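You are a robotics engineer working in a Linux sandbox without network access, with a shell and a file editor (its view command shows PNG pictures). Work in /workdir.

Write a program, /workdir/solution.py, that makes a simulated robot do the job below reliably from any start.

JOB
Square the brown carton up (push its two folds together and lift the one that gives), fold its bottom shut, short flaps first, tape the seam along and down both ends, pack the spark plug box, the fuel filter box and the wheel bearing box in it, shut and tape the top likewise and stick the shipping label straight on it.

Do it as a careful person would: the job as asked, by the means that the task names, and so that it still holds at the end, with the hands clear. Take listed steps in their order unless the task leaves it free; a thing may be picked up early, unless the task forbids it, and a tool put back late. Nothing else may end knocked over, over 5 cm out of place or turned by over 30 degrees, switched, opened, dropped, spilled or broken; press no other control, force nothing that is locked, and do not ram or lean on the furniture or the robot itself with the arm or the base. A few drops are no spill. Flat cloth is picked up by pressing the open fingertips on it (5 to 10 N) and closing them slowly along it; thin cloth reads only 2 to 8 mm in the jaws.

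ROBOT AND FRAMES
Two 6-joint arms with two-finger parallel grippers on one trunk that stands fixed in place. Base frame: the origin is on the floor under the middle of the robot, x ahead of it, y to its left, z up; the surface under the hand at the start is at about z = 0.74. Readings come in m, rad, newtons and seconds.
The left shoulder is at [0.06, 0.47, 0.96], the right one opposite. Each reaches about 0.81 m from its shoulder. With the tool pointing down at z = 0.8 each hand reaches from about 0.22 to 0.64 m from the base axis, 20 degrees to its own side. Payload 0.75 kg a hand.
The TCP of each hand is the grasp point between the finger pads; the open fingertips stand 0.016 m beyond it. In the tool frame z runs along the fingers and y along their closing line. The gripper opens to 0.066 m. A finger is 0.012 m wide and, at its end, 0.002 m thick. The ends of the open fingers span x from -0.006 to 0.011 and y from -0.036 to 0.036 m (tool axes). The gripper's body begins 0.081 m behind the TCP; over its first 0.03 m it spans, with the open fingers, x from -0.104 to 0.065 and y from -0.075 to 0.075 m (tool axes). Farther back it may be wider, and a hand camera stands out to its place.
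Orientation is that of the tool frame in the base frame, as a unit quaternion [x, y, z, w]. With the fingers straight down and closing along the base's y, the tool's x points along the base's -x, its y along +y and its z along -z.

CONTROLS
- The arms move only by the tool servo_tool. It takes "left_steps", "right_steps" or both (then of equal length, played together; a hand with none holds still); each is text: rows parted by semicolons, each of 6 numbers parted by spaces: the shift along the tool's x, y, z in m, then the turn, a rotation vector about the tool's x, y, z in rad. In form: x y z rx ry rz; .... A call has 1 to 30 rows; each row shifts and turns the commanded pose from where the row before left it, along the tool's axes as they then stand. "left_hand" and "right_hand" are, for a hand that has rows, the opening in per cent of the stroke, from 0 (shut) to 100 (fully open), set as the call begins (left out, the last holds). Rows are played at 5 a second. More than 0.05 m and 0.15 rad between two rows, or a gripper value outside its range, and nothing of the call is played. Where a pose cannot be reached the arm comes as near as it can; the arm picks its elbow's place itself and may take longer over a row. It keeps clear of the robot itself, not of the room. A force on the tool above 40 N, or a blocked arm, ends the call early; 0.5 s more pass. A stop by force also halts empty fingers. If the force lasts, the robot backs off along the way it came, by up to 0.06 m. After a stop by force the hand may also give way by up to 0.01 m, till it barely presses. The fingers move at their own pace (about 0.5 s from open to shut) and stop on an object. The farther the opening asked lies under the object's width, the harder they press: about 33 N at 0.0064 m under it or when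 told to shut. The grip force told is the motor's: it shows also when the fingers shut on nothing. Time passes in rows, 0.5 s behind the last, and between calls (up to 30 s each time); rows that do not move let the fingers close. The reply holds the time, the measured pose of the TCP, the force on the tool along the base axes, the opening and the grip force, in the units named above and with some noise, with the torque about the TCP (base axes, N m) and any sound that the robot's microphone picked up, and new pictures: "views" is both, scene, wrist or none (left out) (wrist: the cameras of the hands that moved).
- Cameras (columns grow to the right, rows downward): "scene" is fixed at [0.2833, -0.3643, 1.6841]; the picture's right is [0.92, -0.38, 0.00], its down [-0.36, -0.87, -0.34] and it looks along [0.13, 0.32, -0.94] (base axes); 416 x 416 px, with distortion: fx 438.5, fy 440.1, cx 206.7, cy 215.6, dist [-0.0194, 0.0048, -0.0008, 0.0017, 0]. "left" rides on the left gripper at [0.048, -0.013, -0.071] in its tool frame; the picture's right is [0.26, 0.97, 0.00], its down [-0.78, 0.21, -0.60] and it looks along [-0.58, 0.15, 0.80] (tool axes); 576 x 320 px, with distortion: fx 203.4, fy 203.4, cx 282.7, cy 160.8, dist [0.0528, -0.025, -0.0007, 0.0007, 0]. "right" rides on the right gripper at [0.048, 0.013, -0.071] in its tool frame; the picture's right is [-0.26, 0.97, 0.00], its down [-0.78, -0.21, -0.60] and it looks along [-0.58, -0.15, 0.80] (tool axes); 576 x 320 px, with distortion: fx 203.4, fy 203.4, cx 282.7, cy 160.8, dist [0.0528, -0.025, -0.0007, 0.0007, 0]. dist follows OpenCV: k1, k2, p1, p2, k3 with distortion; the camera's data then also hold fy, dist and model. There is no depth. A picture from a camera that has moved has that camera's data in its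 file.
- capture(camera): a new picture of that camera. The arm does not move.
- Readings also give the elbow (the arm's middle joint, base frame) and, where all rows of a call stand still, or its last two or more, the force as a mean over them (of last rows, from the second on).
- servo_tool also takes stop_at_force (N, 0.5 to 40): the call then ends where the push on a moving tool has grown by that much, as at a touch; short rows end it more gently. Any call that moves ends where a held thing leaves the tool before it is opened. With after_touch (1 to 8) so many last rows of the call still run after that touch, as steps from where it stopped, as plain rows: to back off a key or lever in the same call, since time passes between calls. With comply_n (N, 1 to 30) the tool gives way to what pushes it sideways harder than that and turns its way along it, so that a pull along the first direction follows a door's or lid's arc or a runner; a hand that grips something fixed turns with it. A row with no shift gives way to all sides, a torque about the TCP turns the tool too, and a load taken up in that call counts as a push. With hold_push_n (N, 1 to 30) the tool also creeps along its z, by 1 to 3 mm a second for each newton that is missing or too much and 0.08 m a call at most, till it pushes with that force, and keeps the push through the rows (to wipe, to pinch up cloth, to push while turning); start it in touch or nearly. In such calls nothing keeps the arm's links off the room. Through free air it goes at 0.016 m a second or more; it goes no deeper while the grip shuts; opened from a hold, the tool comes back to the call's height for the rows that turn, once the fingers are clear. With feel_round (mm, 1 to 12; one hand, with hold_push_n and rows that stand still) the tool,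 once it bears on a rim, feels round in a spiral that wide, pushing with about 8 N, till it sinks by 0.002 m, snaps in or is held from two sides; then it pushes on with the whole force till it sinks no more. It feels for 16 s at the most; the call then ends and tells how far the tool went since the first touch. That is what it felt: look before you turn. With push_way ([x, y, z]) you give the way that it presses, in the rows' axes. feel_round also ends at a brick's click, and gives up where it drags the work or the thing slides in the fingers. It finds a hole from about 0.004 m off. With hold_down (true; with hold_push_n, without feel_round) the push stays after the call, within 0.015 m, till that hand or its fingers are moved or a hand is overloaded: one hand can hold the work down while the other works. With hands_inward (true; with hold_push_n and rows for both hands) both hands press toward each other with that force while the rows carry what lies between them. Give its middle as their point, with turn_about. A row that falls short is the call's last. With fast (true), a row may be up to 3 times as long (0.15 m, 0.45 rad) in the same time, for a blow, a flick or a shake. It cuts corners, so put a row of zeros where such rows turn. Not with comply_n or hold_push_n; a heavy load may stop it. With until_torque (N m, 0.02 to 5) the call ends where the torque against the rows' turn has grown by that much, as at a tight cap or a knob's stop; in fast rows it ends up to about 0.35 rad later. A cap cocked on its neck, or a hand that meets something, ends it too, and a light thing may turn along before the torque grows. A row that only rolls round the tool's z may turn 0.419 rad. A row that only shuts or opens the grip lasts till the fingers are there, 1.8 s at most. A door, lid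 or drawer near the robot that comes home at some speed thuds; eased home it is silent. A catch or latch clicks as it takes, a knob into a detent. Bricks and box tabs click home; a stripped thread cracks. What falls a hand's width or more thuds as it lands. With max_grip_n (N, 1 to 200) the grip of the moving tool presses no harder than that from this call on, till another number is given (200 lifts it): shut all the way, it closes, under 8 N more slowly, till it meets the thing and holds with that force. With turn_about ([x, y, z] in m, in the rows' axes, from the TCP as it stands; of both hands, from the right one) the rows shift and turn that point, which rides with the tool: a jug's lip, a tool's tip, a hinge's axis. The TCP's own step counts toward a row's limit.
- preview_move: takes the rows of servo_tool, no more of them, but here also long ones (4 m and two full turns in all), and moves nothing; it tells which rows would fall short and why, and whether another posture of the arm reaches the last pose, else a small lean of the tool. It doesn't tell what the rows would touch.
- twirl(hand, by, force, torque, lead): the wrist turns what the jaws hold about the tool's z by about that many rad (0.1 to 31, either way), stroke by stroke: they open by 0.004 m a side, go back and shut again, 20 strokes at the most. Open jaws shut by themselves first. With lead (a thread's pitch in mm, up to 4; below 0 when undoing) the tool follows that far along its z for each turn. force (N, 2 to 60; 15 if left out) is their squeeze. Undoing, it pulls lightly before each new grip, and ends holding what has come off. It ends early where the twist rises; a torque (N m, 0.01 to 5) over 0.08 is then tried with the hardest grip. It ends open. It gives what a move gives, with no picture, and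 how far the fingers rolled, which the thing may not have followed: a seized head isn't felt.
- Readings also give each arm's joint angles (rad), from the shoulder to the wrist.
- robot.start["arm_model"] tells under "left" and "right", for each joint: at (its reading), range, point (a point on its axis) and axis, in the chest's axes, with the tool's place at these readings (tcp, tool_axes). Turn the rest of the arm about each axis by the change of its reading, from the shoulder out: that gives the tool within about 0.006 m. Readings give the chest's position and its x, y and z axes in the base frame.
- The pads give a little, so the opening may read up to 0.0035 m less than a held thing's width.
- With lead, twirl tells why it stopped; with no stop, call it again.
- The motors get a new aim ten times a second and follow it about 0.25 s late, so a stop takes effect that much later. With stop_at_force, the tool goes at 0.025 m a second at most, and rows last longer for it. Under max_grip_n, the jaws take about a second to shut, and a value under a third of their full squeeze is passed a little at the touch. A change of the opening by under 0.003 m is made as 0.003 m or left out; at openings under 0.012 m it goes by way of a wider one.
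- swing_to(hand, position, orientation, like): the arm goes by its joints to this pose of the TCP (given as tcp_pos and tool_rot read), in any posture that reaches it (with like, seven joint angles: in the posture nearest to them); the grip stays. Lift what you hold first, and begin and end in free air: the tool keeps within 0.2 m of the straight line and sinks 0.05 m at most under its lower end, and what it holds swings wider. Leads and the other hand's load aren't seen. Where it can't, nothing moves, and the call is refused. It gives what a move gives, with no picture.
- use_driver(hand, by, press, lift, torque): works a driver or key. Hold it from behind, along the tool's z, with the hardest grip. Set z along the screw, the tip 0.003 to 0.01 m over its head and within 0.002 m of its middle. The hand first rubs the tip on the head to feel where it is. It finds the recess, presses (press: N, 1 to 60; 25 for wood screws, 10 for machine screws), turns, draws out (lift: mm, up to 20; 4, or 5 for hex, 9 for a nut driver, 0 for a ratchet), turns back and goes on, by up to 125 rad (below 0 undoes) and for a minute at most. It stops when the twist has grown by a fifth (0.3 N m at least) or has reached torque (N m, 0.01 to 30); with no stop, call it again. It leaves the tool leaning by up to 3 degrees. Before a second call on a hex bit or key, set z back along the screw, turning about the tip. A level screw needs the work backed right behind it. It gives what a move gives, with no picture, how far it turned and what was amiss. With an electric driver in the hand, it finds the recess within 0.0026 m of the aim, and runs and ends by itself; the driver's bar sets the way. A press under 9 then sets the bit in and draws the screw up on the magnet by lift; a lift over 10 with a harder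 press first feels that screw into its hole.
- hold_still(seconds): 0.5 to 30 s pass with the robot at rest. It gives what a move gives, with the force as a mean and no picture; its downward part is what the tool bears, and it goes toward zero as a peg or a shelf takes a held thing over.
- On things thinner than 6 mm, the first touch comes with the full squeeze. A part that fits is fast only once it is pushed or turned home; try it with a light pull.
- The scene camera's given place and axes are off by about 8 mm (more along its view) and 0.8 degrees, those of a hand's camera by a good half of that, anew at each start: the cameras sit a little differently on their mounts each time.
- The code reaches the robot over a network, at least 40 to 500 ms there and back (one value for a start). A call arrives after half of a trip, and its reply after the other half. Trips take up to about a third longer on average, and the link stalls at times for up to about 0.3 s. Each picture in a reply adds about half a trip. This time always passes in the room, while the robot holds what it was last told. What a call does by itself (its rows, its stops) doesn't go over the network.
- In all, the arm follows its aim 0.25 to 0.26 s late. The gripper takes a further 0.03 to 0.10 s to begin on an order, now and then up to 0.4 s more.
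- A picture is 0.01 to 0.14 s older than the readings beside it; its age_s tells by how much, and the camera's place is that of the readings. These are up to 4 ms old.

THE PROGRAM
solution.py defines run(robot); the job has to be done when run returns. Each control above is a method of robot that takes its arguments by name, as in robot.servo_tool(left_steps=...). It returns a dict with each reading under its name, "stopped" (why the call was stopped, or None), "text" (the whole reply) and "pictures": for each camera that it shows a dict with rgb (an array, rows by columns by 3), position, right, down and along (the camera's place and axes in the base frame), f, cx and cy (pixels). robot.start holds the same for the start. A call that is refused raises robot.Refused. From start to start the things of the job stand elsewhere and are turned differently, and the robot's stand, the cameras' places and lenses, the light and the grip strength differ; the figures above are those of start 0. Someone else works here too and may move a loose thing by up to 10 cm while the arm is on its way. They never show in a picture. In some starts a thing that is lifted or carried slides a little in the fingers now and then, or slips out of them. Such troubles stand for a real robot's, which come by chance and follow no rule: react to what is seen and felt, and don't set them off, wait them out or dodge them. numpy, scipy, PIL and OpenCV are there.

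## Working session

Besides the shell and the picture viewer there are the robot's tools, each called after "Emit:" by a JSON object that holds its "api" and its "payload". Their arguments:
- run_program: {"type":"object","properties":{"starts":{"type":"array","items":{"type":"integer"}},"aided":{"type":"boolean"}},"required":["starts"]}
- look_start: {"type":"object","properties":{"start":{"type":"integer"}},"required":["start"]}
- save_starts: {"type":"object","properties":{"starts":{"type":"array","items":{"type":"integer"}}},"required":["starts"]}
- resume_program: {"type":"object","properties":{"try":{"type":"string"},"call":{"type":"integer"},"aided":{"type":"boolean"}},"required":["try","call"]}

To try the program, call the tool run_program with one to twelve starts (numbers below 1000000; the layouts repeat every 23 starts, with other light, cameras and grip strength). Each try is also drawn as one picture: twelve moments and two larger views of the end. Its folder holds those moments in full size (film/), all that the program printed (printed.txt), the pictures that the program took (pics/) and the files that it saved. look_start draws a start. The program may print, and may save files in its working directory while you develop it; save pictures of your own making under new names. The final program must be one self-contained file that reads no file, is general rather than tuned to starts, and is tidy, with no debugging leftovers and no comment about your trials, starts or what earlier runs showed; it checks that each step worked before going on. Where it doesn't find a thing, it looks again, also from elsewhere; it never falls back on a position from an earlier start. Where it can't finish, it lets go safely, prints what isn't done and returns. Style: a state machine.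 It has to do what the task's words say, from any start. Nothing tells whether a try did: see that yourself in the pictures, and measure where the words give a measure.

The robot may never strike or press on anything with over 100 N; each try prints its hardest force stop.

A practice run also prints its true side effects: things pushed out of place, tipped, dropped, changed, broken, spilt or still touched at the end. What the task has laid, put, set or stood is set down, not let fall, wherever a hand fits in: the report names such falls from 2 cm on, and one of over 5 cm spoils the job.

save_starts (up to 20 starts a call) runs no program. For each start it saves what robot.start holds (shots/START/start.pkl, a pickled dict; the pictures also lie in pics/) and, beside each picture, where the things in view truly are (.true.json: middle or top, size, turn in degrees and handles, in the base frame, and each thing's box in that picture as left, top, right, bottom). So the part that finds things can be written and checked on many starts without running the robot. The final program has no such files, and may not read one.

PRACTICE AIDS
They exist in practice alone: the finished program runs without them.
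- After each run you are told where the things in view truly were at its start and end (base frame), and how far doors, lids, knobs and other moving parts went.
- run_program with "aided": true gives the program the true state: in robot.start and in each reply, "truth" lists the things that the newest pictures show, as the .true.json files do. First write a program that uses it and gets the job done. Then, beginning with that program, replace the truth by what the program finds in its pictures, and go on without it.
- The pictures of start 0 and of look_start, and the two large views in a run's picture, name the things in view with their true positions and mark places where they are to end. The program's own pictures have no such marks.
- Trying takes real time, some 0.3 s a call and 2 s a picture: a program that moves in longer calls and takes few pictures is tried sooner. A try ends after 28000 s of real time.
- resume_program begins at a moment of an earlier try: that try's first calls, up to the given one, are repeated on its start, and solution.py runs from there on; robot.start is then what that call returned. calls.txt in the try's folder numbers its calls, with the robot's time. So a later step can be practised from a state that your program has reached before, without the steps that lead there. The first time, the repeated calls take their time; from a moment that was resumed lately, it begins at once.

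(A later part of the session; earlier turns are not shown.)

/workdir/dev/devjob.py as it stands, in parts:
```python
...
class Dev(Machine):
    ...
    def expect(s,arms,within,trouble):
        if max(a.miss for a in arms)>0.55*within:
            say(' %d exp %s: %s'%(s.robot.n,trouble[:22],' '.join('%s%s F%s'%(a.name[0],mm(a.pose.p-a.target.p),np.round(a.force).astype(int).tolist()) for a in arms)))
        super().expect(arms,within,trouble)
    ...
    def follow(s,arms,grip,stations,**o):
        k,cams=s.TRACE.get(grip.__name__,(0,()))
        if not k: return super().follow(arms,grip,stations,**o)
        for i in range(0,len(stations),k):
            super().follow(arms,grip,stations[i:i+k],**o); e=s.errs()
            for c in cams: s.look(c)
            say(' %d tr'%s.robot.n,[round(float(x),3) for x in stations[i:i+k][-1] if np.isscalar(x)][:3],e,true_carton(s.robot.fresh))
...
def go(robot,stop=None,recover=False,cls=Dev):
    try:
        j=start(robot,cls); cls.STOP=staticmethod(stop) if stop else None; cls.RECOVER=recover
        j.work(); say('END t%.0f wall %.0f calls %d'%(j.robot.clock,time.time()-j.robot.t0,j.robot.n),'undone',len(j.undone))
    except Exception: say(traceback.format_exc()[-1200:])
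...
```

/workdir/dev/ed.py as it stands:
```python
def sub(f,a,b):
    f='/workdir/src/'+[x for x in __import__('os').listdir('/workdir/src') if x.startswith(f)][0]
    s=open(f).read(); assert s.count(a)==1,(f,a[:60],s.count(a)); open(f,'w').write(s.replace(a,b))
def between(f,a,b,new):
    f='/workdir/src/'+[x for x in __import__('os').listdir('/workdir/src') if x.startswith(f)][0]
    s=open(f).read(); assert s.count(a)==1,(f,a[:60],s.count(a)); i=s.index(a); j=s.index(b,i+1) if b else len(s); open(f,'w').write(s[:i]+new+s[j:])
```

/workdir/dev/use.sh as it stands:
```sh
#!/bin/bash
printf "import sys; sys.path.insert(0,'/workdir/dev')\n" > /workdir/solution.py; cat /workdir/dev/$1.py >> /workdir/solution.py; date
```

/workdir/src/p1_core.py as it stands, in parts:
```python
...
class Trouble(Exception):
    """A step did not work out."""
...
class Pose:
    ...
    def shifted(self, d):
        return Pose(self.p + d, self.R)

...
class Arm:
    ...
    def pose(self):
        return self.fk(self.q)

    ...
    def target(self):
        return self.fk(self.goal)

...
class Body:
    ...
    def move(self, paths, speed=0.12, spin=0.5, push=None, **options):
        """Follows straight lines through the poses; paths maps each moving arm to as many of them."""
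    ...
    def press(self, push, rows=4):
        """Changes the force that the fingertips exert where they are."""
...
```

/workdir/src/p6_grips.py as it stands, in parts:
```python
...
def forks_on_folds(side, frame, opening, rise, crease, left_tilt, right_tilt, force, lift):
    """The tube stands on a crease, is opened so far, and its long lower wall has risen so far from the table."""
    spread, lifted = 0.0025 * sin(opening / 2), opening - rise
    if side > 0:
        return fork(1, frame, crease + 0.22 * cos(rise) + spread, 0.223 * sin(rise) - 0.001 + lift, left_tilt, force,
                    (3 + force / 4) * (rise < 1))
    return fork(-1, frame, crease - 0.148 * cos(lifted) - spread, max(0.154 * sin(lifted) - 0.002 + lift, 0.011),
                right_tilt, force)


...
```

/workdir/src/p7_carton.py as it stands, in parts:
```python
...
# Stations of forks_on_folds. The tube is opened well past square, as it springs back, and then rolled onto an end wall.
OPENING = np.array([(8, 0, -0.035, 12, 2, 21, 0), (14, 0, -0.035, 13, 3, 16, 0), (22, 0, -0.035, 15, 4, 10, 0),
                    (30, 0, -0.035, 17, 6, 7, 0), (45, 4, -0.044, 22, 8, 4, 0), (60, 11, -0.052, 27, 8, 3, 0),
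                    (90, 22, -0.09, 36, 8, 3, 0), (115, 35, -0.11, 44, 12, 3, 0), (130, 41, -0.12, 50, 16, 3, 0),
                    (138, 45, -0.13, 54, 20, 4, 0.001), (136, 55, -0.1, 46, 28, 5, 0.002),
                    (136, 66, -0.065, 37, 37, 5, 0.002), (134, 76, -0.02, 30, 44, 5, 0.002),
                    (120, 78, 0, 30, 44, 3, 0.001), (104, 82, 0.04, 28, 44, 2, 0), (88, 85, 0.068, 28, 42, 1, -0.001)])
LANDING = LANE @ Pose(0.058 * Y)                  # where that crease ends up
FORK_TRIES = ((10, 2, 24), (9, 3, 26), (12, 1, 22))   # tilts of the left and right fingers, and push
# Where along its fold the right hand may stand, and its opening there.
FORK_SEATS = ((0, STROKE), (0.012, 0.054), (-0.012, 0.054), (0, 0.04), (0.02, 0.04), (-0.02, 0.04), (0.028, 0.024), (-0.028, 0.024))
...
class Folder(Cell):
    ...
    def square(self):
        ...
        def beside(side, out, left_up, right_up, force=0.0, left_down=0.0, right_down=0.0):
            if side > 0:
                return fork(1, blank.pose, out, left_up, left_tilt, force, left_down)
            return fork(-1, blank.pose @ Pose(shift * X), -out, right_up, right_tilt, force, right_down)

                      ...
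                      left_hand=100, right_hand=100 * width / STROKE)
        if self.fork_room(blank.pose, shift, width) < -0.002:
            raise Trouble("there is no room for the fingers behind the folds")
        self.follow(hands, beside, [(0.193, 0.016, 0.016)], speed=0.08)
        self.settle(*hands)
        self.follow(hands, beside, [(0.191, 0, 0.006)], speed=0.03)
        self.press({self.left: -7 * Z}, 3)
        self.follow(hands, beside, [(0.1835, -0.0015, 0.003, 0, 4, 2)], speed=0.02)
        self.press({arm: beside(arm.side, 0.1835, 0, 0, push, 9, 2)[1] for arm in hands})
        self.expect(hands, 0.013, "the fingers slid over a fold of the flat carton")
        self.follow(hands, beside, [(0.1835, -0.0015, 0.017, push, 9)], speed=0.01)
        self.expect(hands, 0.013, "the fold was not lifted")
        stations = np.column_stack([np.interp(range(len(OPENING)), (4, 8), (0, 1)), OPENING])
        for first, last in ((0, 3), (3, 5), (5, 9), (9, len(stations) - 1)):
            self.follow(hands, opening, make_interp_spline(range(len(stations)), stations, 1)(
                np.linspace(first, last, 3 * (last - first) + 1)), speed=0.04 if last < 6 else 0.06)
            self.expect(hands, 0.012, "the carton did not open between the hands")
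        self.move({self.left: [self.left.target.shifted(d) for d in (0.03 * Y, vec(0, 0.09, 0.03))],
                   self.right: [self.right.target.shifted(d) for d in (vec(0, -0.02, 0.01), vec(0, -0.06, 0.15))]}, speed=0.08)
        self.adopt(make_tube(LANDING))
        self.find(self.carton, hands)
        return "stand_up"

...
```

```bash
cd /workdir/dev; python3 - <<'E'
from ed import *
sub('p7','''OPENING = np.array([(8, 0, -0.035, 12, 2, 21, 0), (14, 0, -0.035, 13, 3, 16, 0), (22, 0, -0.035, 15, 4, 10, 0),
                    (30, 0, -0.035, 17, 6, 7, 0),''','''OPENING = np.array([(8, 0, -0.035, 12.5, 6, 19, 0), (14, 0, -0.035, 13, 6, 15, 0), (22, 0, -0.035, 15, 6, 10, 0),
                    (30, 0, -0.035, 17, 7, 7, 0),''')
sub('p7','''FORK_TRIES = ((10, 2, 24), (9, 3, 26), (12, 1, 22))   # tilts of the left and right fingers, and push
''','''# Tilts of the left and right fingers, and their push. The left ones have to bear on the lower layer of their fold.
FORK_TRIES = ((12.5, 6, 19), (13, 7, 22), (12, 5, 17))
''')
sub('p6','(3 + force / 4) * (rise < 1)','(3 + 0.4 * force) * (rise < 1)')
between('p7','''        self.press({arm: beside(arm.side, 0.1835, 0, 0, push, 9, 2)[1] for arm in hands})''','''        self.move({self.left: [self.left.target.shifted(d)''','''        self.press({arm: beside(arm.side, 0.1835, 0, 0, push, 11, 2)[1] for arm in hands})
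        self.expect(hands, 0.013, "the fingers slid over a fold of the flat carton")
        self.follow(hands, beside, [(0.1835, -0.0015, 0.017, push, 11)], speed=0.01)
        self.expect(hands, 0.013, "the fold was not lifted")
        stations = make_interp_spline(range(len(OPENING)), np.column_stack([np.interp(range(len(OPENING)), (4, 8), (0, 1)), OPENING]), 1)
        for first, last in ((0, 3), (3, 5), (5, 9), (9, len(OPENING) - 1)):
            self.follow(hands, opening, stations(np.linspace(first, last, 3 * (last - first) + 1)), speed=0.04 if last < 6 else 0.06)
            if first == 0 and self.left.pose.gap(self.right.pose)[0] - self.left.target.gap(self.right.target)[0] > 0.007:
                self.follow(hands, beside, [(0.1835, 0, 0.004, 10, 6)], speed=0.04)
                raise Trouble("the flat carton was lifted as a whole")
            self.expect(hands, 0.012, "the carton did not open between the hands")
''')
E
sed -n 105,140p ../src/p7_carton.py; cat > f21.py <<'E'
from devjob import *
def run(robot): go(robot,lambda s:s.state=='stand_up',recover=4)
E
./use.sh f21
```

```text
        blank, hands = self.carton, self.both
        left_tilt, right_tilt, push = FORK_TRIES[self.attempt % len(FORK_TRIES)]
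        shift, width = self.best_seat()

        def beside(side, out, left_up, right_up, force=0.0, left_down=0.0, right_down=0.0):
            if side > 0:
                return fork(1, blank.pose, out, left_up, left_tilt, force, left_down)
            return fork(-1, blank.pose @ Pose(shift * X), -out, right_up, right_tilt, force, right_down)

        def opening(side, way, *station):
            return forks_on_folds(side, blank.pose.toward(LANE, way) @ Pose(shift * X * (side < 0)), *station)

        self.approach(blank, lambda: {arm: beside(arm.side, 0.193, 0.05, 0.05)[0] for arm in hands}, 1,
                      left_hand=100, right_hand=100 * width / STROKE)
        if self.fork_room(blank.pose, shift, width) < -0.002:
            raise Trouble("there is no room for the fingers behind the folds")
        self.follow(hands, beside, [(0.193, 0.016, 0.016)], speed=0.08)
        self.settle(*hands)
        self.follow(hands, beside, [(0.191, 0, 0.006)], speed=0.03)
        self.press({self.left: -7 * Z}, 3)
        self.follow(hands, beside, [(0.1835, -0.0015, 0.003, 0, 4, 2)], speed=0.02)
        self.press({arm: beside(arm.side, 0.1835, 0, 0, push, 11, 2)[1] for arm in hands})
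        self.expect(hands, 0.013, "the fingers slid over a fold of the flat carton")
        self.follow(hands, beside, [(0.1835, -0.0015, 0.017, push, 11)], speed=0.01)
        self.expect(hands, 0.013, "the fold was not lifted")
        stations = make_interp_spline(range(len(OPENING)), np.column_stack([np.interp(range(len(OPENING)), (4, 8), (0, 1)), OPENING]), 1)
        for first, last in ((0, 3), (3, 5), (5, 9), (9, len(OPENING) - 1)):
            self.follow(hands, opening, stations(np.linspace(first, last, 3 * (last - first) + 1)), speed=0.04 if last < 6 else 0.06)
            if first == 0 and self.left.pose.gap(self.right.pose)[0] - self.left.target.gap(self.right.target)[0] > 0.007:
                self.follow(hands, beside, [(0.1835, 0, 0.004, 10, 6)], speed=0.04)
                raise Trouble("the flat carton was lifted as a whole")
            self.expect(hands, 0.012, "the carton did not open between the hands")
        self.move({self.left: [self.left.target.shifted(d) for d in (0.03 * Y, vec(0, 0.09, 0.03))],
                   self.right: [self.right.target.shifted(d) for d in (vec(0, -0.02, 0.01), vec(0, -0.06, 0.15))]}, speed=0.08)
        self.adopt(make_tube(LANDING))
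        self.find(self.carton, hands)
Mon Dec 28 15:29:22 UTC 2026
```

```bash
cd /workdir/dev; ./use.sh f7; cat f7.py
```

```text
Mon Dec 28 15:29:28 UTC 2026
from devjob import *
def run(robot): go(robot,recover=6)
```

Emit:
{"api": "run_program", "payload": {"starts": [119,135,94,102,109,26,28,74,153,157,141,143], "aided": true}}

```text
start 119: the program ran to its end; ended at 1229 s after 687 calls; force stops 0; side effects: none; picture: runs/126_start119/film.png
truly, at the start (base frame, m): spark plug box middle [0.299, -0.354, 0.759], turned -88.0 degrees; brown carton inside top [0.364, 0.077, 0.818], turned -67.0 degrees; fuel filter box middle [0.374, -0.377, 0.763], turned -88.0 degrees; wheel bearing box middle [0.376, -0.267, 0.758], turned -88.0 degrees; shipping label middle [0.503, -0.338, 0.821], turned -88.0 degrees; label feeder middle [0.529, -0.337, 0.783], turned -88.0 degrees; brown carton left bottom flap middle [0.314, 0.094, 0.748], turned to 0.0 degrees (shut 90.0, open 0.0); brown carton front bottom flap middle [0.323, 0.06, 0.742], turned to 0.0 degrees (shut 90.0, open 0.0); spares board middle [0.423, -0.32, 0.743], turned -88.0 degrees; brown carton left wall middle [0.392, 0.126, 0.748], turned to 2.0 degrees (shut 90.0, open 0.0); brown carton back bottom flap middle [0.381, -0.079, 0.751], turned to 0.0 degrees (shut 90.0, open 0.0); brown carton back wall middle [0.463, -0.045, 0.751], turned to 178.0 degrees (shut 90.0, open 0.0); brown carton left top flap middle [0.47, 0.159, 0.748], turned to 0.0 degrees (shut 90.0, open 0.0); brown carton front top flap middle [0.487, 0.128, 0.742], turned to 0.0 degrees (shut 90.0, open 0.0); brown carton right bottom flap middle [0.398, -0.11, 0.744], turned to -0.0 degrees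 (shut 90.0, open 0.0); brown carton right wall middle [0.476, -0.077, 0.744], turned to 2.0 degrees (shut 90.0, open 0.0)
truly, at the end (base frame, m): brown carton middle [0.358, 0.12, 0.792], turned 43.0 degrees; shipping label middle [0.434, 0.04, 0.845], turned -46.0 degrees; red tape gun middle [0.402, 0.337, 0.775], turned 2.0 degrees; spares board middle [0.423, -0.32, 0.743], turned -88.0 degrees; tape gun board middle [0.409, 0.333, 0.743], turned -88.0 degrees; label feeder middle [0.529, -0.337, 0.783], turned -88.0 degrees
truly, parts that move: brown carton left bottom flap turns from 90 (shut) to 0 (open) degrees: 0 at the start, 0 to 153.3 on the way, 89.8 at the end; brown carton front bottom flap turns from 90 (shut) to 0 (open) degrees: 0 at the start, -41.9 to 90.3 on the way, 90.1 at the end; brown carton left wall turns from 90 (shut) to 0 (open) degrees: 2 at the start, 2 to 135 on the way, 89.6 at the end; brown carton back bottom flap turns from 90 (shut) to 0 (open) degrees: 0 at the start, -40 to 90.3 on the way, 90.1 at the end; brown carton back wall turns from 90 (shut) to 0 (open) degrees: 178 at the start, 45 to 178 on the way, 90.4 at the end; brown carton left top flap turns from 90 (shut) to 0 (open) degrees: 0 at the start, 0 to 153.3 on the way, 90 at the end; brown carton front top flap turns from 90 (shut) to 0 (open) degrees: 0 at the start, -116 to 90.3 on the way, 90.3 at the end; brown carton right bottom flap turns from 90 (shut) to 0 (open) degrees: -0 at the start, -0 to 152.6 on the way, 89.8 at the end
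In fetch_box: the move was stopped: stopped in row 4 (right hand): the held thing left the tool; the commanded pose is now the measured one.
The job is done.

start 135: the program ran to its end; ended at 990 s after 611 calls; force stops 0; side effects: none; picture: runs/126_start135/film.png
truly, at the start (base frame, m): spark plug box middle [0.355, -0.325, 0.759], turned -90.0 degrees; brown carton inside top [0.42, 0.105, 0.818], turned -90.0 degrees; fuel filter box middle [0.43, -0.35, 0.763], turned -90.0 degrees; wheel bearing box middle [0.435, -0.24, 0.758], turned -90.0 degrees; shipping label middle [0.56, -0.315, 0.821], turned -90.0 degrees; brown carton left bottom flap middle [0.38, 0.14, 0.748], turned to 0.0 degrees (shut 90.0, open 0.0); brown carton front bottom flap middle [0.376, 0.105, 0.742], turned to 0.0 degrees (shut 90.0, open 0.0); brown carton back bottom flap middle [0.376, -0.045, 0.751], turned to 0.0 degrees (shut 90.0, open 0.0); brown carton left wall middle [0.465, 0.14, 0.748], turned to 2.0 degrees (shut 90.0, open 0.0); brown carton back wall middle [0.465, -0.045, 0.751], turned to 178.0 degrees (shut 90.0, open 0.0); spares board middle [0.48, -0.295, 0.743], turned -90.0 degrees; brown carton left top flap middle [0.55, 0.14, 0.748], turned to 0.0 degrees (shut 90.0, open 0.0); brown carton front top flap middle [0.554, 0.105, 0.742], turned to 0.0 degrees (shut 90.0, open 0.0); brown carton back top flap middle [0.554, -0.045, 0.751], turned to 0.0 degrees (shut 90.0, open 0.0); label feeder middle [0.586, -0.315, 0.783], turned -90.0 degrees; red tape gun middle [0.479, 0.34, 0.775], turned 0.0 degrees
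truly, at the end (base frame, m): brown carton middle [0.369, 0.119, 0.792], turned 42.0 degrees; shipping label middle [0.448, 0.036, 0.845], turned -46.0 degrees; red tape gun middle [0.47, 0.333, 0.775], turned -1.0 degrees; tape gun board middle [0.48, 0.34, 0.743], turned -90.0 degrees; spares board middle [0.48, -0.295, 0.743], turned -90.0 degrees
truly, parts that move: brown carton left bottom flap turns from 90 (shut) to 0 (open) degrees: 0 at the start, 0 to 154 on the way, 89.9 at the end; brown carton front bottom flap turns from 90 (shut) to 0 (open) degrees: 0 at the start, -41.4 to 90.3 on the way, 90.1 at the end; brown carton back bottom flap turns from 90 (shut) to 0 (open) degrees: 0 at the start, -43.5 to 90.3 on the way, 90.1 at the end; brown carton left wall turns from 90 (shut) to 0 (open) degrees: 2 at the start, 2 to 135 on the way, 88 at the end; brown carton back wall turns from 90 (shut) to 0 (open) degrees: 178 at the start, 45 to 178 on the way, 92 at the end; brown carton left top flap turns from 90 (shut) to 0 (open) degrees: 0 at the start, 0 to 152.9 on the way, 90 at the end; brown carton front top flap turns from 90 (shut) to 0 (open) degrees: 0 at the start, -115.1 to 90.3 on the way, 90.3 at the end; brown carton back top flap turns from 90 (shut) to 0 (open) degrees: 0 at the start, -115.1 to 90.3 on the way, 90.3 at the end
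The job is done.

start 94: the program ran to its end; ended at 844 s after 589 calls; force stops 0; side effects: none; picture: runs/126_start94/film.png
truly, at the start (base frame, m): spark plug box middle [0.366, -0.309, 0.759], turned -91.0 degrees; brown carton inside top [0.421, 0.121, 0.818], turned -92.0 degrees; fuel filter box middle [0.44, -0.336, 0.763], turned -91.0 degrees; wheel bearing box middle [0.447, -0.226, 0.758], turned -91.0 degrees; shipping label middle [0.571, -0.303, 0.821], turned -91.0 degrees; spares board middle [0.491, -0.281, 0.743], turned -91.0 degrees; brown carton right bottom flap middle [0.374, -0.062, 0.744], turned to -0.0 degrees (shut 90.0, open 0.0); label feeder middle [0.597, -0.303, 0.783], turned -91.0 degrees; brown carton right wall middle [0.459, -0.066, 0.744], turned to 2.0 degrees (shut 90.0, open 0.0); brown carton back bottom flap middle [0.371, -0.027, 0.751], turned to 0.0 degrees (shut 90.0, open 0.0); brown carton back wall middle [0.46, -0.03, 0.751], turned to 178.0 degrees (shut 90.0, open 0.0); brown carton front bottom flap middle [0.377, 0.123, 0.742], turned to 0.0 degrees (shut 90.0, open 0.0); brown carton left bottom flap middle [0.382, 0.158, 0.748], turned to 0.0 degrees (shut 90.0, open 0.0); brown carton back top flap middle [0.549, -0.034, 0.751], turned to 0.0 degrees (shut 90.0, open 0.0); brown carton left wall middle [0.467, 0.154, 0.748], turned to 2.0 degrees (shut 90.0, open 0.0); brown carton left top flap middle [0.552, 0.151, 0.748], turned to 0.0 degrees (shut 90.0, open 0.0)
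truly, at the end (base frame, m): brown carton middle [0.369, 0.123, 0.792], turned 42.0 degrees; shipping label middle [0.445, 0.039, 0.845], turned -47.0 degrees; red tape gun middle [0.548, 0.337, 0.775], turned 2.0 degrees
truly, parts that move: brown carton right bottom flap turns from 90 (shut) to 0 (open) degrees: -0 at the start, -0 to 152.5 on the way, 89.8 at the end; brown carton right wall turns from 90 (shut) to 0 (open) degrees: 2 at the start, 2 to 135 on the way, 87.7 at the end; brown carton back bottom flap turns from 90 (shut) to 0 (open) degrees: 0 at the start, -42.6 to 90.3 on the way, 90 at the end; brown carton back wall turns from 90 (shut) to 0 (open) degrees: 178 at the start, 45 to 178 on the way, 92.3 at the end; brown carton front bottom flap turns from 90 (shut) to 0 (open) degrees: 0 at the start, -44.1 to 90.3 on the way, 90.2 at the end; brown carton left bottom flap turns from 90 (shut) to 0 (open) degrees: 0 at the start, 0 to 153.9 on the way, 89.8 at the end; brown carton back top flap turns from 90 (shut) to 0 (open) degrees: 0 at the start, -112.8 to 90.3 on the way, 90.3 at the end; brown carton left wall turns from 90 (shut) to 0 (open) degrees: 2 at the start, 2 to 135 on the way, 87.7 at the end
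The job is done.

start 102: the program ran to its end; ended at 1153 s after 623 calls; force stops 0; side effects: none; picture: runs/126_start102/film.png
truly, at the start (base frame, m): spark plug box middle [0.364, -0.362, 0.759], turned -92.0 degrees; brown carton inside top [0.395, 0.058, 0.818], turned -75.0 degrees; fuel filter box middle [0.438, -0.39, 0.763], turned -92.0 degrees; wheel bearing box middle [0.447, -0.28, 0.758], turned -92.0 degrees; shipping label middle [0.57, -0.359, 0.821], turned -92.0 degrees; brown carton front bottom flap middle [0.352, 0.047, 0.742], turned to 0.0 degrees (shut 90.0, open 0.0); brown carton left bottom flap middle [0.347, 0.082, 0.748], turned to 0.0 degrees (shut 90.0, open 0.0); brown carton back bottom flap middle [0.391, -0.098, 0.751], turned to 0.0 degrees (shut 90.0, open 0.0); brown carton left wall middle [0.429, 0.103, 0.748], turned to 2.0 degrees (shut 90.0, open 0.0); brown carton back wall middle [0.476, -0.075, 0.751], turned to 178.0 degrees (shut 90.0, open 0.0); brown carton right bottom flap middle [0.403, -0.131, 0.744], turned to -0.0 degrees (shut 90.0, open 0.0); brown carton right wall middle [0.485, -0.11, 0.744], turned to 2.0 degrees (shut 90.0, open 0.0); brown carton left top flap middle [0.511, 0.125, 0.748], turned to 0.0 degrees (shut 90.0, open 0.0); brown carton front top flap middle [0.524, 0.092, 0.742], turned to 0.0 degrees (shut 90.0, open 0.0); brown carton back top flap middle [0.562, -0.053, 0.751], turned to 0.0 degrees (shut 90.0, open 0.0); label feeder middle [0.596, -0.36, 0.783], turned -92.0 degrees
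truly, at the end (base frame, m): brown carton middle [0.369, 0.116, 0.792], turned 43.0 degrees; shipping label middle [0.447, 0.035, 0.845], turned -47.0 degrees; spares board middle [0.491, -0.336, 0.743], turned -92.0 degrees; tape gun board middle [0.493, 0.307, 0.743], turned -89.0 degrees; red tape gun middle [0.509, 0.307, 0.775], turned 1.0 degrees
truly, parts that move: brown carton front bottom flap turns from 90 (shut) to 0 (open) degrees: 0 at the start, -40.7 to 90.3 on the way, 90.1 at the end; brown carton left bottom flap turns from 90 (shut) to 0 (open) degrees: 0 at the start, 0 to 153.9 on the way, 89.8 at the end; brown carton back bottom flap turns from 90 (shut) to 0 (open) degrees: 0 at the start, -42.6 to 90.3 on the way, 90.1 at the end; brown carton left wall turns from 90 (shut) to 0 (open) degrees: 2 at the start, 2 to 135 on the way, 87.9 at the end; brown carton back wall turns from 90 (shut) to 0 (open) degrees: 178 at the start, 45 to 178 on the way, 92.1 at the end; brown carton right bottom flap turns from 90 (shut) to 0 (open) degrees: -0 at the start, -0 to 153.3 on the way, 89.7 at the end; brown carton right wall turns from 90 (shut) to 0 (open) degrees: 2 at the start, 2 to 135 on the way, 87.9 at the end; brown carton left top flap turns from 90 (shut) to 0 (open) degrees: 0 at the start, 0 to 152.7 on the way, 90 at the end
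The job is done.

start 109: the program ran to its end; ended at 1189 s after 679 calls; force stops 0; side effects: none; picture: runs/126_start109/film.png
truly, at the start (base frame, m): spark plug box middle [0.357, -0.323, 0.759], turned -88.0 degrees; brown carton inside top [0.392, 0.097, 0.818], turned -85.0 degrees; fuel filter box middle [0.433, -0.346, 0.763], turned -88.0 degrees; wheel bearing box middle [0.434, -0.236, 0.758], turned -88.0 degrees; shipping label middle [0.562, -0.306, 0.821], turned -88.0 degrees; brown carton back bottom flap middle [0.362, -0.057, 0.751], turned to 0.0 degrees (shut 90.0, open 0.0); brown carton front bottom flap middle [0.348, 0.093, 0.742], turned to 0.0 degrees (shut 90.0, open 0.0); brown carton left bottom flap middle [0.349, 0.128, 0.748], turned to 0.0 degrees (shut 90.0, open 0.0); brown carton right bottom flap middle [0.369, -0.091, 0.744], turned to -0.0 degrees (shut 90.0, open 0.0); brown carton back wall middle [0.45, -0.049, 0.751], turned to 178.0 degrees (shut 90.0, open 0.0); spares board middle [0.481, -0.289, 0.743], turned -88.0 degrees; brown carton left wall middle [0.434, 0.136, 0.748], turned to 2.0 degrees (shut 90.0, open 0.0); label feeder middle [0.588, -0.305, 0.783], turned -88.0 degrees; brown carton right wall middle [0.453, -0.084, 0.744], turned to 2.0 degrees (shut 90.0, open 0.0); brown carton back top flap middle [0.539, -0.041, 0.751], turned to 0.0 degrees (shut 90.0, open 0.0); brown carton front top flap middle [0.525, 0.109, 0.742], turned to 0.0 degrees (shut 90.0, open 0.0)
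truly, at the end (base frame, m): brown carton middle [0.368, 0.118, 0.792], turned 43.0 degrees; shipping label middle [0.449, 0.04, 0.845], turned -46.0 degrees; red tape gun middle [0.528, 0.342, 0.775], turned 9.0 degrees; tape gun board middle [0.533, 0.342, 0.743], turned -81.0 degrees; spares board middle [0.481, -0.289, 0.743], turned -88.0 degrees
truly, parts that move: brown carton back bottom flap turns from 90 (shut) to 0 (open) degrees: 0 at the start, -42.8 to 90.3 on the way, 90 at the end; brown carton front bottom flap turns from 90 (shut) to 0 (open) degrees: 0 at the start, -43.2 to 90.3 on the way, 90.1 at the end; brown carton left bottom flap turns from 90 (shut) to 0 (open) degrees: 0 at the start, 0 to 153.7 on the way, 89.8 at the end; brown carton right bottom flap turns from 90 (shut) to 0 (open) degrees: -0 at the start, -0 to 152.7 on the way, 89.8 at the end; brown carton back wall turns from 90 (shut) to 0 (open) degrees: 178 at the start, 45 to 178 on the way, 92.2 at the end; brown carton left wall turns from 90 (shut) to 0 (open) degrees: 2 at the start, 2 to 135 on the way, 87.8 at the end; brown carton right wall turns from 90 (shut) to 0 (open) degrees: 2 at the start, 2 to 135 on the way, 87.8 at the end; brown carton back top flap turns from 90 (shut) to 0 (open) degrees: 0 at the start, -114.9 to 90.3 on the way, 90.3 at the end
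The job is done.

start 26: the program ran to its end; ended at 894 s after 591 calls; force stops 0; side effects: none; picture: runs/126_start26/film.png
truly, at the start (base frame, m): spark plug box middle [0.29, -0.354, 0.759], turned -95.0 degrees; brown carton inside top [0.338, 0.072, 0.818], turned -78.0 degrees; fuel filter box middle [0.363, -0.385, 0.763], turned -95.0 degrees; wheel bearing box middle [0.377, -0.276, 0.758], turned -95.0 degrees; shipping label middle [0.495, -0.361, 0.821], turned -95.0 degrees; label feeder middle [0.521, -0.363, 0.783], turned -95.0 degrees; spares board middle [0.417, -0.334, 0.743], turned -95.0 degrees; brown carton front bottom flap middle [0.295, 0.063, 0.742], turned to 0.0 degrees (shut 90.0, open 0.0); brown carton left bottom flap middle [0.291, 0.098, 0.748], turned to 0.0 degrees (shut 90.0, open 0.0); brown carton back bottom flap middle [0.326, -0.084, 0.751], turned to 0.0 degrees (shut 90.0, open 0.0); brown carton left wall middle [0.375, 0.116, 0.748], turned to 2.0 degrees (shut 90.0, open 0.0); brown carton back wall middle [0.413, -0.065, 0.751], turned to 178.0 degrees (shut 90.0, open 0.0); brown carton right bottom flap middle [0.337, -0.117, 0.744], turned to -0.0 degrees (shut 90.0, open 0.0); brown carton right wall middle [0.42, -0.1, 0.744], turned to 2.0 degrees (shut 90.0, open 0.0); brown carton left top flap middle [0.458, 0.133, 0.748], turned to 0.0 degrees (shut 90.0, open 0.0); brown carton front top flap middle [0.469, 0.1, 0.742], turned to 0.0 degrees (shut 90.0, open 0.0)
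truly, at the end (base frame, m): brown carton middle [0.367, 0.123, 0.792], turned 43.0 degrees; shipping label middle [0.444, 0.043, 0.845], turned -47.0 degrees; spares board middle [0.417, -0.334, 0.743], turned -95.0 degrees; label feeder middle [0.521, -0.363, 0.783], turned -95.0 degrees; red tape gun middle [0.484, 0.305, 0.775], turned -1.0 degrees; tape gun board middle [0.486, 0.306, 0.743], turned -89.0 degrees
truly, parts that move: brown carton front bottom flap turns from 90 (shut) to 0 (open) degrees: 0 at the start, -44.3 to 90.3 on the way, 90.1 at the end; brown carton left bottom flap turns from 90 (shut) to 0 (open) degrees: 0 at the start, 0 to 153.7 on the way, 89.9 at the end; brown carton back bottom flap turns from 90 (shut) to 0 (open) degrees: 0 at the start, -44.1 to 90.3 on the way, 90.1 at the end; brown carton left wall turns from 90 (shut) to 0 (open) degrees: 2 at the start, 2 to 135 on the way, 88 at the end; brown carton back wall turns from 90 (shut) to 0 (open) degrees: 178 at the start, 45 to 178 on the way, 92 at the end; brown carton right bottom flap turns from 90 (shut) to 0 (open) degrees: -0 at the start, -0 to 152.7 on the way, 89.8 at the end; brown carton right wall turns from 90 (shut) to 0 (open) degrees: 2 at the start, 2 to 135 on the way, 88 at the end; brown carton left top flap turns from 90 (shut) to 0 (open) degrees: 0 at the start, 0 to 152.2 on the way, 90 at the end
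The job is done.

start 28: the program ran to its end; ended at 590 s after 424 calls; force stops 0; side effects: none; picture: runs/126_start28/film.png
truly, at the start (base frame, m): spark plug box middle [0.339, -0.328, 0.759], turned -88.0 degrees; brown carton inside top [0.379, 0.082, 0.818], turned -88.0 degrees; fuel filter box middle [0.415, -0.351, 0.763], turned -88.0 degrees; wheel bearing box middle [0.416, -0.241, 0.758], turned -88.0 degrees; shipping label middle [0.544, -0.312, 0.821], turned -88.0 degrees; brown carton back bottom flap middle [0.34, -0.069, 0.751], turned to 0.0 degrees (shut 90.0, open 0.0); brown carton front bottom flap middle [0.335, 0.081, 0.742], turned to 0.0 degrees (shut 90.0, open 0.0); brown carton left bottom flap middle [0.337, 0.116, 0.748], turned to 0.0 degrees (shut 90.0, open 0.0); brown carton back wall middle [0.429, -0.066, 0.751], turned to 178.0 degrees (shut 90.0, open 0.0); brown carton left wall middle [0.422, 0.119, 0.748], turned to 2.0 degrees (shut 90.0, open 0.0); brown carton right bottom flap middle [0.345, -0.104, 0.744], turned to -0.0 degrees (shut 90.0, open 0.0); brown carton right wall middle [0.43, -0.101, 0.744], turned to 2.0 degrees (shut 90.0, open 0.0); brown carton back top flap middle [0.517, -0.063, 0.751], turned to 0.0 degrees (shut 90.0, open 0.0); brown carton front top flap middle [0.512, 0.087, 0.742], turned to 0.0 degrees (shut 90.0, open 0.0); brown carton left top flap middle [0.507, 0.122, 0.748], turned to 0.0 degrees (shut 90.0, open 0.0); spares board middle [0.463, -0.294, 0.743], turned -88.0 degrees
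truly, at the end (base frame, m): spark plug box middle [0.366, 0.038, 0.76], turned -161.0 degrees; brown carton inside top [0.341, 0.017, 0.748], turned 20.0 degrees; fuel filter box middle [0.484, -0.291, 0.763], turned -90.0 degrees; wheel bearing box middle [0.416, -0.24, 0.758], turned -88.0 degrees; shipping label middle [0.544, -0.311, 0.821], turned -88.0 degrees; spares board middle [0.463, -0.294, 0.743], turned -88.0 degrees; red tape gun middle [0.536, 0.32, 0.775], turned 2.0 degrees
truly, parts that move: brown carton back bottom flap turns from 90 (shut) to 0 (open) degrees: 0 at the start, -43.3 to 90.3 on the way, 90.2 at the end; brown carton front bottom flap turns from 90 (shut) to 0 (open) degrees: 0 at the start, -42.2 to 90.3 on the way, 90.2 at the end; brown carton left bottom flap turns from 90 (shut) to 0 (open) degrees: 0 at the start, 0 to 153.5 on the way, 89.9 at the end; brown carton back wall turns from 90 (shut) to 0 (open) degrees: 178 at the start, 45 to 178 on the way, 92.5 at the end; brown carton left wall turns from 90 (shut) to 0 (open) degrees: 2 at the start, 2 to 135 on the way, 87.5 at the end; brown carton right bottom flap turns from 90 (shut) to 0 (open) degrees: -0 at the start, -0 to 152.5 on the way, 89.9 at the end; brown carton right wall turns from 90 (shut) to 0 (open) degrees: 2 at the start, 2 to 135 on the way, 87.5 at the end; brown carton back top flap turns from 90 (shut) to 0 (open) degrees: 0 at the start, -112.8 to 2.3 on the way, -62.9 at the end
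In fetch_box: there is no room for the fingers beside the fuel filter box.
In free_box: the fuel filter box lies where the fingers cannot get at it.
In free_box: the fuel filter box lies where the fingers cannot get at it.
In free_box: the fuel filter box lies where the fingers cannot get at it.
In free_box: the fuel filter box lies where the fingers cannot get at it.
Giving up after 4 tries at free_box.
Not done: pack the fuel filter box; pack the wheel bearing box; shut and tape its top; stick the label straight on it.

start 74: the program ran to its end; ended at 881 s after 599 calls; force stops 0; side effects: none; picture: runs/126_start74/film.png
truly, at the start (base frame, m): spark plug box middle [0.339, -0.328, 0.759], turned -88.0 degrees; brown carton inside top [0.379, 0.082, 0.818], turned -88.0 degrees; fuel filter box middle [0.415, -0.351, 0.763], turned -88.0 degrees; wheel bearing box middle [0.416, -0.241, 0.758], turned -88.0 degrees; shipping label middle [0.544, -0.312, 0.821], turned -88.0 degrees; brown carton front bottom flap middle [0.335, 0.081, 0.742], turned to 0.0 degrees (shut 90.0, open 0.0); brown carton left bottom flap middle [0.337, 0.116, 0.748], turned to 0.0 degrees (shut 90.0, open 0.0); brown carton back bottom flap middle [0.34, -0.069, 0.751], turned to 0.0 degrees (shut 90.0, open 0.0); brown carton left wall middle [0.422, 0.119, 0.748], turned to 2.0 degrees (shut 90.0, open 0.0); brown carton back wall middle [0.429, -0.066, 0.751], turned to 178.0 degrees (shut 90.0, open 0.0); brown carton front top flap middle [0.512, 0.087, 0.742], turned to 0.0 degrees (shut 90.0, open 0.0); brown carton left top flap middle [0.507, 0.122, 0.748], turned to 0.0 degrees (shut 90.0, open 0.0); brown carton back top flap middle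 [0.517, -0.063, 0.751], turned to 0.0 degrees (shut 90.0, open 0.0); spares board middle [0.463, -0.294, 0.743], turned -88.0 degrees; label feeder middle [0.57, -0.311, 0.783], turned -88.0 degrees; red tape gun middle [0.536, 0.32, 0.775], turned 3.0 degrees
truly, at the end (base frame, m): brown carton middle [0.368, 0.12, 0.792], turned 44.0 degrees; shipping label middle [0.445, 0.041, 0.845], turned -47.0 degrees; spares board middle [0.463, -0.294, 0.743], turned -88.0 degrees; red tape gun middle [0.535, 0.319, 0.775], turned 2.0 degrees
truly, parts that move: brown carton front bottom flap turns from 90 (shut) to 0 (open) degrees: 0 at the start, -43.2 to 90.3 on the way, 90.1 at the end; brown carton left bottom flap turns from 90 (shut) to 0 (open) degrees: 0 at the start, 0 to 153.9 on the way, 89.8 at the end; brown carton back bottom flap turns from 90 (shut) to 0 (open) degrees: 0 at the start, -41.4 to 90.3 on the way, 90 at the end; brown carton left wall turns from 90 (shut) to 0 (open) degrees: 2 at the start, 2 to 135 on the way, 88.2 at the end; brown carton back wall turns from 90 (shut) to 0 (open) degrees: 178 at the start, 45 to 178 on the way, 91.8 at the end; brown carton front top flap turns from 90 (shut) to 0 (open) degrees: 0 at the start, -113.5 to 90.3 on the way, 90.3 at the end; brown carton left top flap turns from 90 (shut) to 0 (open) degrees: 0 at the start, 0 to 152.7 on the way, 90 at the end; brown carton back top flap turns from 90 (shut) to 0 (open) degrees: 0 at the start, -116.5 to 90.3 on the way, 90.3 at the end
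The job is done.

start 153: the program ran to its end; ended at 1061 s after 663 calls; force stops 0; side effects: none; picture: runs/126_start153/film.png
truly, at the start (base frame, m): spark plug box middle [0.362, -0.313, 0.759], turned -86.0 degrees; brown carton inside top [0.437, 0.076, 0.819], turned -89.0 degrees; fuel filter box middle [0.438, -0.334, 0.763], turned -86.0 degrees; wheel bearing box middle [0.436, -0.223, 0.758], turned -86.0 degrees; shipping label middle [0.566, -0.29, 0.821], turned -86.0 degrees; spares board middle [0.485, -0.276, 0.743], turned -86.0 degrees; brown carton left bottom flap middle [0.396, 0.11, 0.749], turned to 0.0 degrees (shut 90.0, open 0.0); brown carton front bottom flap middle [0.393, 0.075, 0.742], turned to 0.0 degrees (shut 90.0, open 0.0); label feeder middle [0.592, -0.289, 0.783], turned -86.0 degrees; brown carton right bottom flap middle [0.401, -0.11, 0.746], turned to -0.0 degrees (shut 90.0, open 0.0); brown carton left wall middle [0.481, 0.112, 0.749], turned to 2.0 degrees (shut 90.0, open 0.0); brown carton back bottom flap middle [0.397, -0.075, 0.752], turned to 0.0 degrees (shut 90.0, open 0.0); brown carton back wall middle [0.485, -0.073, 0.752], turned to 178.0 degrees (shut 90.0, open 0.0); brown carton back top flap middle [0.574, -0.071, 0.752], turned to 0.0 degrees (shut 90.0, open 0.0); brown carton left top flap middle [0.566, 0.114, 0.749], turned to 0.0 degrees (shut 90.0, open 0.0); brown carton front top flap middle [0.571, 0.079, 0.742], turned to 0.0 degrees (shut 90.0, open 0.0)
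truly, at the end (base frame, m): brown carton middle [0.365, 0.119, 0.792], turned 43.0 degrees; shipping label middle [0.44, 0.041, 0.845], turned -46.0 degrees; red tape gun middle [0.531, 0.341, 0.775], turned 13.0 degrees
truly, parts that move: brown carton left bottom flap turns from 90 (shut) to 0 (open) degrees: 0 at the start, 0 to 154 on the way, 89.9 at the end; brown carton front bottom flap turns from 90 (shut) to 0 (open) degrees: 0 at the start, -44.6 to 90.3 on the way, 90.1 at the end; brown carton right bottom flap turns from 90 (shut) to 0 (open) degrees: -0 at the start, -0 to 153 on the way, 89.8 at the end; brown carton left wall turns from 90 (shut) to 0 (open) degrees: 2 at the start, 2 to 135 on the way, 88.4 at the end; brown carton back bottom flap turns from 90 (shut) to 0 (open) degrees: 0 at the start, -40.7 to 90.3 on the way, 90 at the end; brown carton back wall turns from 90 (shut) to 0 (open) degrees: 178 at the start, 45 to 178 on the way, 91.6 at the end; brown carton back top flap turns from 90 (shut) to 0 (open) degrees: 0 at the start, -114.7 to 90.3 on the way, 90.3 at the end; brown carton left top flap turns from 90 (shut) to 0 (open) degrees: 0 at the start, 0 to 152.9 on the way, 90 at the end
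The job is done.

start 157: the program ran to its end; ended at 889 s after 630 calls; force stops 1, the hardest at 40 N; side effects: none; picture: runs/126_start157/film.png
truly, at the start (base frame, m): spark plug box middle [0.305, -0.31, 0.759], turned -91.0 degrees; brown carton inside top [0.347, 0.103, 0.818], turned -86.0 degrees; fuel filter box middle [0.379, -0.336, 0.763], turned -91.0 degrees; wheel bearing box middle [0.386, -0.227, 0.758], turned -91.0 degrees; shipping label middle [0.51, -0.304, 0.821], turned -91.0 degrees; brown carton back bottom flap middle [0.315, -0.05, 0.751], turned to 0.0 degrees (shut 90.0, open 0.0); brown carton back wall middle [0.403, -0.043, 0.751], turned to 178.0 degrees (shut 90.0, open 0.0); brown carton front bottom flap middle [0.303, 0.1, 0.742], turned to 0.0 degrees (shut 90.0, open 0.0); brown carton left bottom flap middle [0.305, 0.135, 0.748], turned to 0.0 degrees (shut 90.0, open 0.0); brown carton left wall middle [0.389, 0.142, 0.748], turned to 2.0 degrees (shut 90.0, open 0.0); label feeder middle [0.536, -0.305, 0.783], turned -91.0 degrees; brown carton right wall middle [0.406, -0.078, 0.744], turned to 2.0 degrees (shut 90.0, open 0.0); brown carton back top flap middle [0.492, -0.036, 0.751], turned to 0.0 degrees (shut 90.0, open 0.0); brown carton front top flap middle [0.48, 0.113, 0.742], turned to 0.0 degrees (shut 90.0, open 0.0); brown carton left top flap middle [0.474, 0.148, 0.748], turned to 0.0 degrees (shut 90.0, open 0.0); spares board middle [0.43, -0.283, 0.743], turned -91.0 degrees
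truly, at the end (base frame, m): brown carton middle [0.363, 0.122, 0.792], turned 44.0 degrees; shipping label middle [0.44, 0.043, 0.845], turned -46.0 degrees; spares board middle [0.43, -0.282, 0.743], turned -91.0 degrees; label feeder middle [0.536, -0.305, 0.783], turned -91.0 degrees; red tape gun middle [0.556, 0.347, 0.775], turned 10.0 degrees
truly, parts that move: brown carton back bottom flap turns from 90 (shut) to 0 (open) degrees: 0 at the start, -42.5 to 90.3 on the way, 90 at the end; brown carton back wall turns from 90 (shut) to 0 (open) degrees: 178 at the start, 45 to 178 on the way, 92.5 at the end; brown carton front bottom flap turns from 90 (shut) to 0 (open) degrees: 0 at the start, -42.5 to 90.3 on the way, 90.1 at the end; brown carton left bottom flap turns from 90 (shut) to 0 (open) degrees: 0 at the start, 0 to 153.6 on the way, 89.9 at the end; brown carton left wall turns from 90 (shut) to 0 (open) degrees: 2 at the start, 2 to 135 on the way, 87.5 at the end; brown carton right wall turns from 90 (shut) to 0 (open) degrees: 2 at the start, 2 to 135 on the way, 87.5 at the end; brown carton back top flap turns from 90 (shut) to 0 (open) degrees: 0 at the start, -115.4 to 90.3 on the way, 90.3 at the end; brown carton front top flap turns from 90 (shut) to 0 (open) degrees: 0 at the start, -114 to 90.3 on the way, 90.3 at the end
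In square: the move was stopped: stopped in row 18 (left hand): the force on the tool passed its limit at 40 N (the readings are from after the stop); the commanded pose is now the measured one.
The job is done.

start 141: the program ran to its end; ended at 958 s after 620 calls; force stops 0; side effects: none; picture: runs/126_start141/film.png
truly, at the start (base frame, m): spark plug box middle [0.29, -0.354, 0.759], turned -95.0 degrees; brown carton inside top [0.338, 0.072, 0.818], turned -78.0 degrees; fuel filter box middle [0.363, -0.385, 0.763], turned -95.0 degrees; wheel bearing box middle [0.377, -0.276, 0.758], turned -95.0 degrees; shipping label middle [0.495, -0.361, 0.821], turned -95.0 degrees; brown carton back bottom flap middle [0.326, -0.084, 0.751], turned to 0.0 degrees (shut 90.0, open 0.0); brown carton front bottom flap middle [0.295, 0.063, 0.742], turned to 0.0 degrees (shut 90.0, open 0.0); brown carton left bottom flap middle [0.291, 0.098, 0.748], turned to 0.0 degrees (shut 90.0, open 0.0); brown carton back wall middle [0.413, -0.065, 0.751], turned to 178.0 degrees (shut 90.0, open 0.0); brown carton left wall middle [0.375, 0.116, 0.748], turned to 2.0 degrees (shut 90.0, open 0.0); brown carton back top flap middle [0.5, -0.047, 0.751], turned to 0.0 degrees (shut 90.0, open 0.0); brown carton front top flap middle [0.469, 0.1, 0.742], turned to 0.0 degrees (shut 90.0, open 0.0); brown carton left top flap middle [0.458, 0.133, 0.748], turned to 0.0 degrees (shut 90.0, open 0.0); spares board middle [0.417, -0.334, 0.743], turned -95.0 degrees; label feeder middle [0.521, -0.363, 0.783], turned -95.0 degrees; red tape gun middle [0.485, 0.307, 0.775], turned 1.0 degrees
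truly, at the end (base frame, m): brown carton middle [0.368, 0.121, 0.792], turned 44.0 degrees; shipping label middle [0.446, 0.039, 0.845], turned -46.0 degrees; spares board middle [0.418, -0.334, 0.743], turned -95.0 degrees; label feeder middle [0.522, -0.363, 0.783], turned -95.0 degrees; red tape gun middle [0.484, 0.312, 0.775], turned 0.0 degrees; tape gun board middle [0.486, 0.309, 0.743], turned -90.0 degrees
truly, parts that move: brown carton back bottom flap turns from 90 (shut) to 0 (open) degrees: 0 at the start, -42 to 90.3 on the way, 90.1 at the end; brown carton front bottom flap turns from 90 (shut) to 0 (open) degrees: 0 at the start, -43.2 to 90.3 on the way, 90.1 at the end; brown carton left bottom flap turns from 90 (shut) to 0 (open) degrees: 0 at the start, 0 to 153.8 on the way, 89.9 at the end; brown carton back wall turns from 90 (shut) to 0 (open) degrees: 178 at the start, 45 to 178 on the way, 91.5 at the end; brown carton left wall turns from 90 (shut) to 0 (open) degrees: 2 at the start, 2 to 135 on the way, 88.5 at the end; brown carton back top flap turns from 90 (shut) to 0 (open) degrees: 0 at the start, -114.5 to 90.3 on the way, 90.3 at the end; brown carton front top flap turns from 90 (shut) to 0 (open) degrees: 0 at the start, -115.5 to 90.3 on the way, 90.3 at the end; brown carton left top flap turns from 90 (shut) to 0 (open) degrees: 0 at the start, -0.4 to 152.6 on the way, 90 at the end
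In square: the flat carton was lifted as a whole.
The job is done.

start 143: the program ran to its end; ended at 971 s after 606 calls; force stops 0; side effects: none; picture: runs/126_start143/film.png
truly, at the start (base frame, m): spark plug box middle [0.339, -0.328, 0.759], turned -88.0 degrees; brown carton inside top [0.379, 0.082, 0.818], turned -88.0 degrees; fuel filter box middle [0.415, -0.351, 0.763], turned -88.0 degrees; wheel bearing box middle [0.416, -0.241, 0.758], turned -88.0 degrees; shipping label middle [0.544, -0.312, 0.821], turned -88.0 degrees; brown carton back bottom flap middle [0.34, -0.069, 0.751], turned to 0.0 degrees (shut 90.0, open 0.0); brown carton front bottom flap middle [0.335, 0.081, 0.742], turned to 0.0 degrees (shut 90.0, open 0.0); brown carton back wall middle [0.429, -0.066, 0.751], turned to 178.0 degrees (shut 90.0, open 0.0); brown carton left bottom flap middle [0.337, 0.116, 0.748], turned to 0.0 degrees (shut 90.0, open 0.0); brown carton right bottom flap middle [0.345, -0.104, 0.744], turned to -0.0 degrees (shut 90.0, open 0.0); brown carton left wall middle [0.422, 0.119, 0.748], turned to 2.0 degrees (shut 90.0, open 0.0); brown carton right wall middle [0.43, -0.102, 0.744], turned to 2.0 degrees (shut 90.0, open 0.0); brown carton back top flap middle [0.517, -0.063, 0.751], turned to 0.0 degrees (shut 90.0, open 0.0); brown carton front top flap middle [0.512, 0.087, 0.742], turned to 0.0 degrees (shut 90.0, open 0.0); brown carton left top flap middle [0.507, 0.122, 0.748], turned to 0.0 degrees (shut 90.0, open 0.0); brown carton right top flap middle [0.515, -0.098, 0.744], turned to -0.0 degrees (shut 90.0, open 0.0)
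truly, at the end (base frame, m): brown carton middle [0.369, 0.12, 0.792], turned 42.0 degrees; shipping label middle [0.446, 0.039, 0.845], turned -47.0 degrees; spares board middle [0.463, -0.294, 0.743], turned -88.0 degrees; red tape gun middle [0.533, 0.318, 0.775], turned 2.0 degrees
truly, parts that move: brown carton back bottom flap turns from 90 (shut) to 0 (open) degrees: 0 at the start, -41.6 to 90.3 on the way, 90 at the end; brown carton front bottom flap turns from 90 (shut) to 0 (open) degrees: 0 at the start, -41.7 to 90.3 on the way, 90.1 at the end; brown carton back wall turns from 90 (shut) to 0 (open) degrees: 178 at the start, 45 to 178 on the way, 91.8 at the end; brown carton left bottom flap turns from 90 (shut) to 0 (open) degrees: 0 at the start, 0 to 154.1 on the way, 89.9 at the end; brown carton right bottom flap turns from 90 (shut) to 0 (open) degrees: -0 at the start, -0 to 153.3 on the way, 89.8 at the end; brown carton left wall turns from 90 (shut) to 0 (open) degrees: 2 at the start, 2 to 135 on the way, 88.2 at the end; brown carton right wall turns from 90 (shut) to 0 (open) degrees: 2 at the start, 2 to 135 on the way, 88.2 at the end; brown carton back top flap turns from 90 (shut) to 0 (open) degrees: 0 at the start, -114.8 to 90.3 on the way, 90.3 at the end
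The job is done.
```

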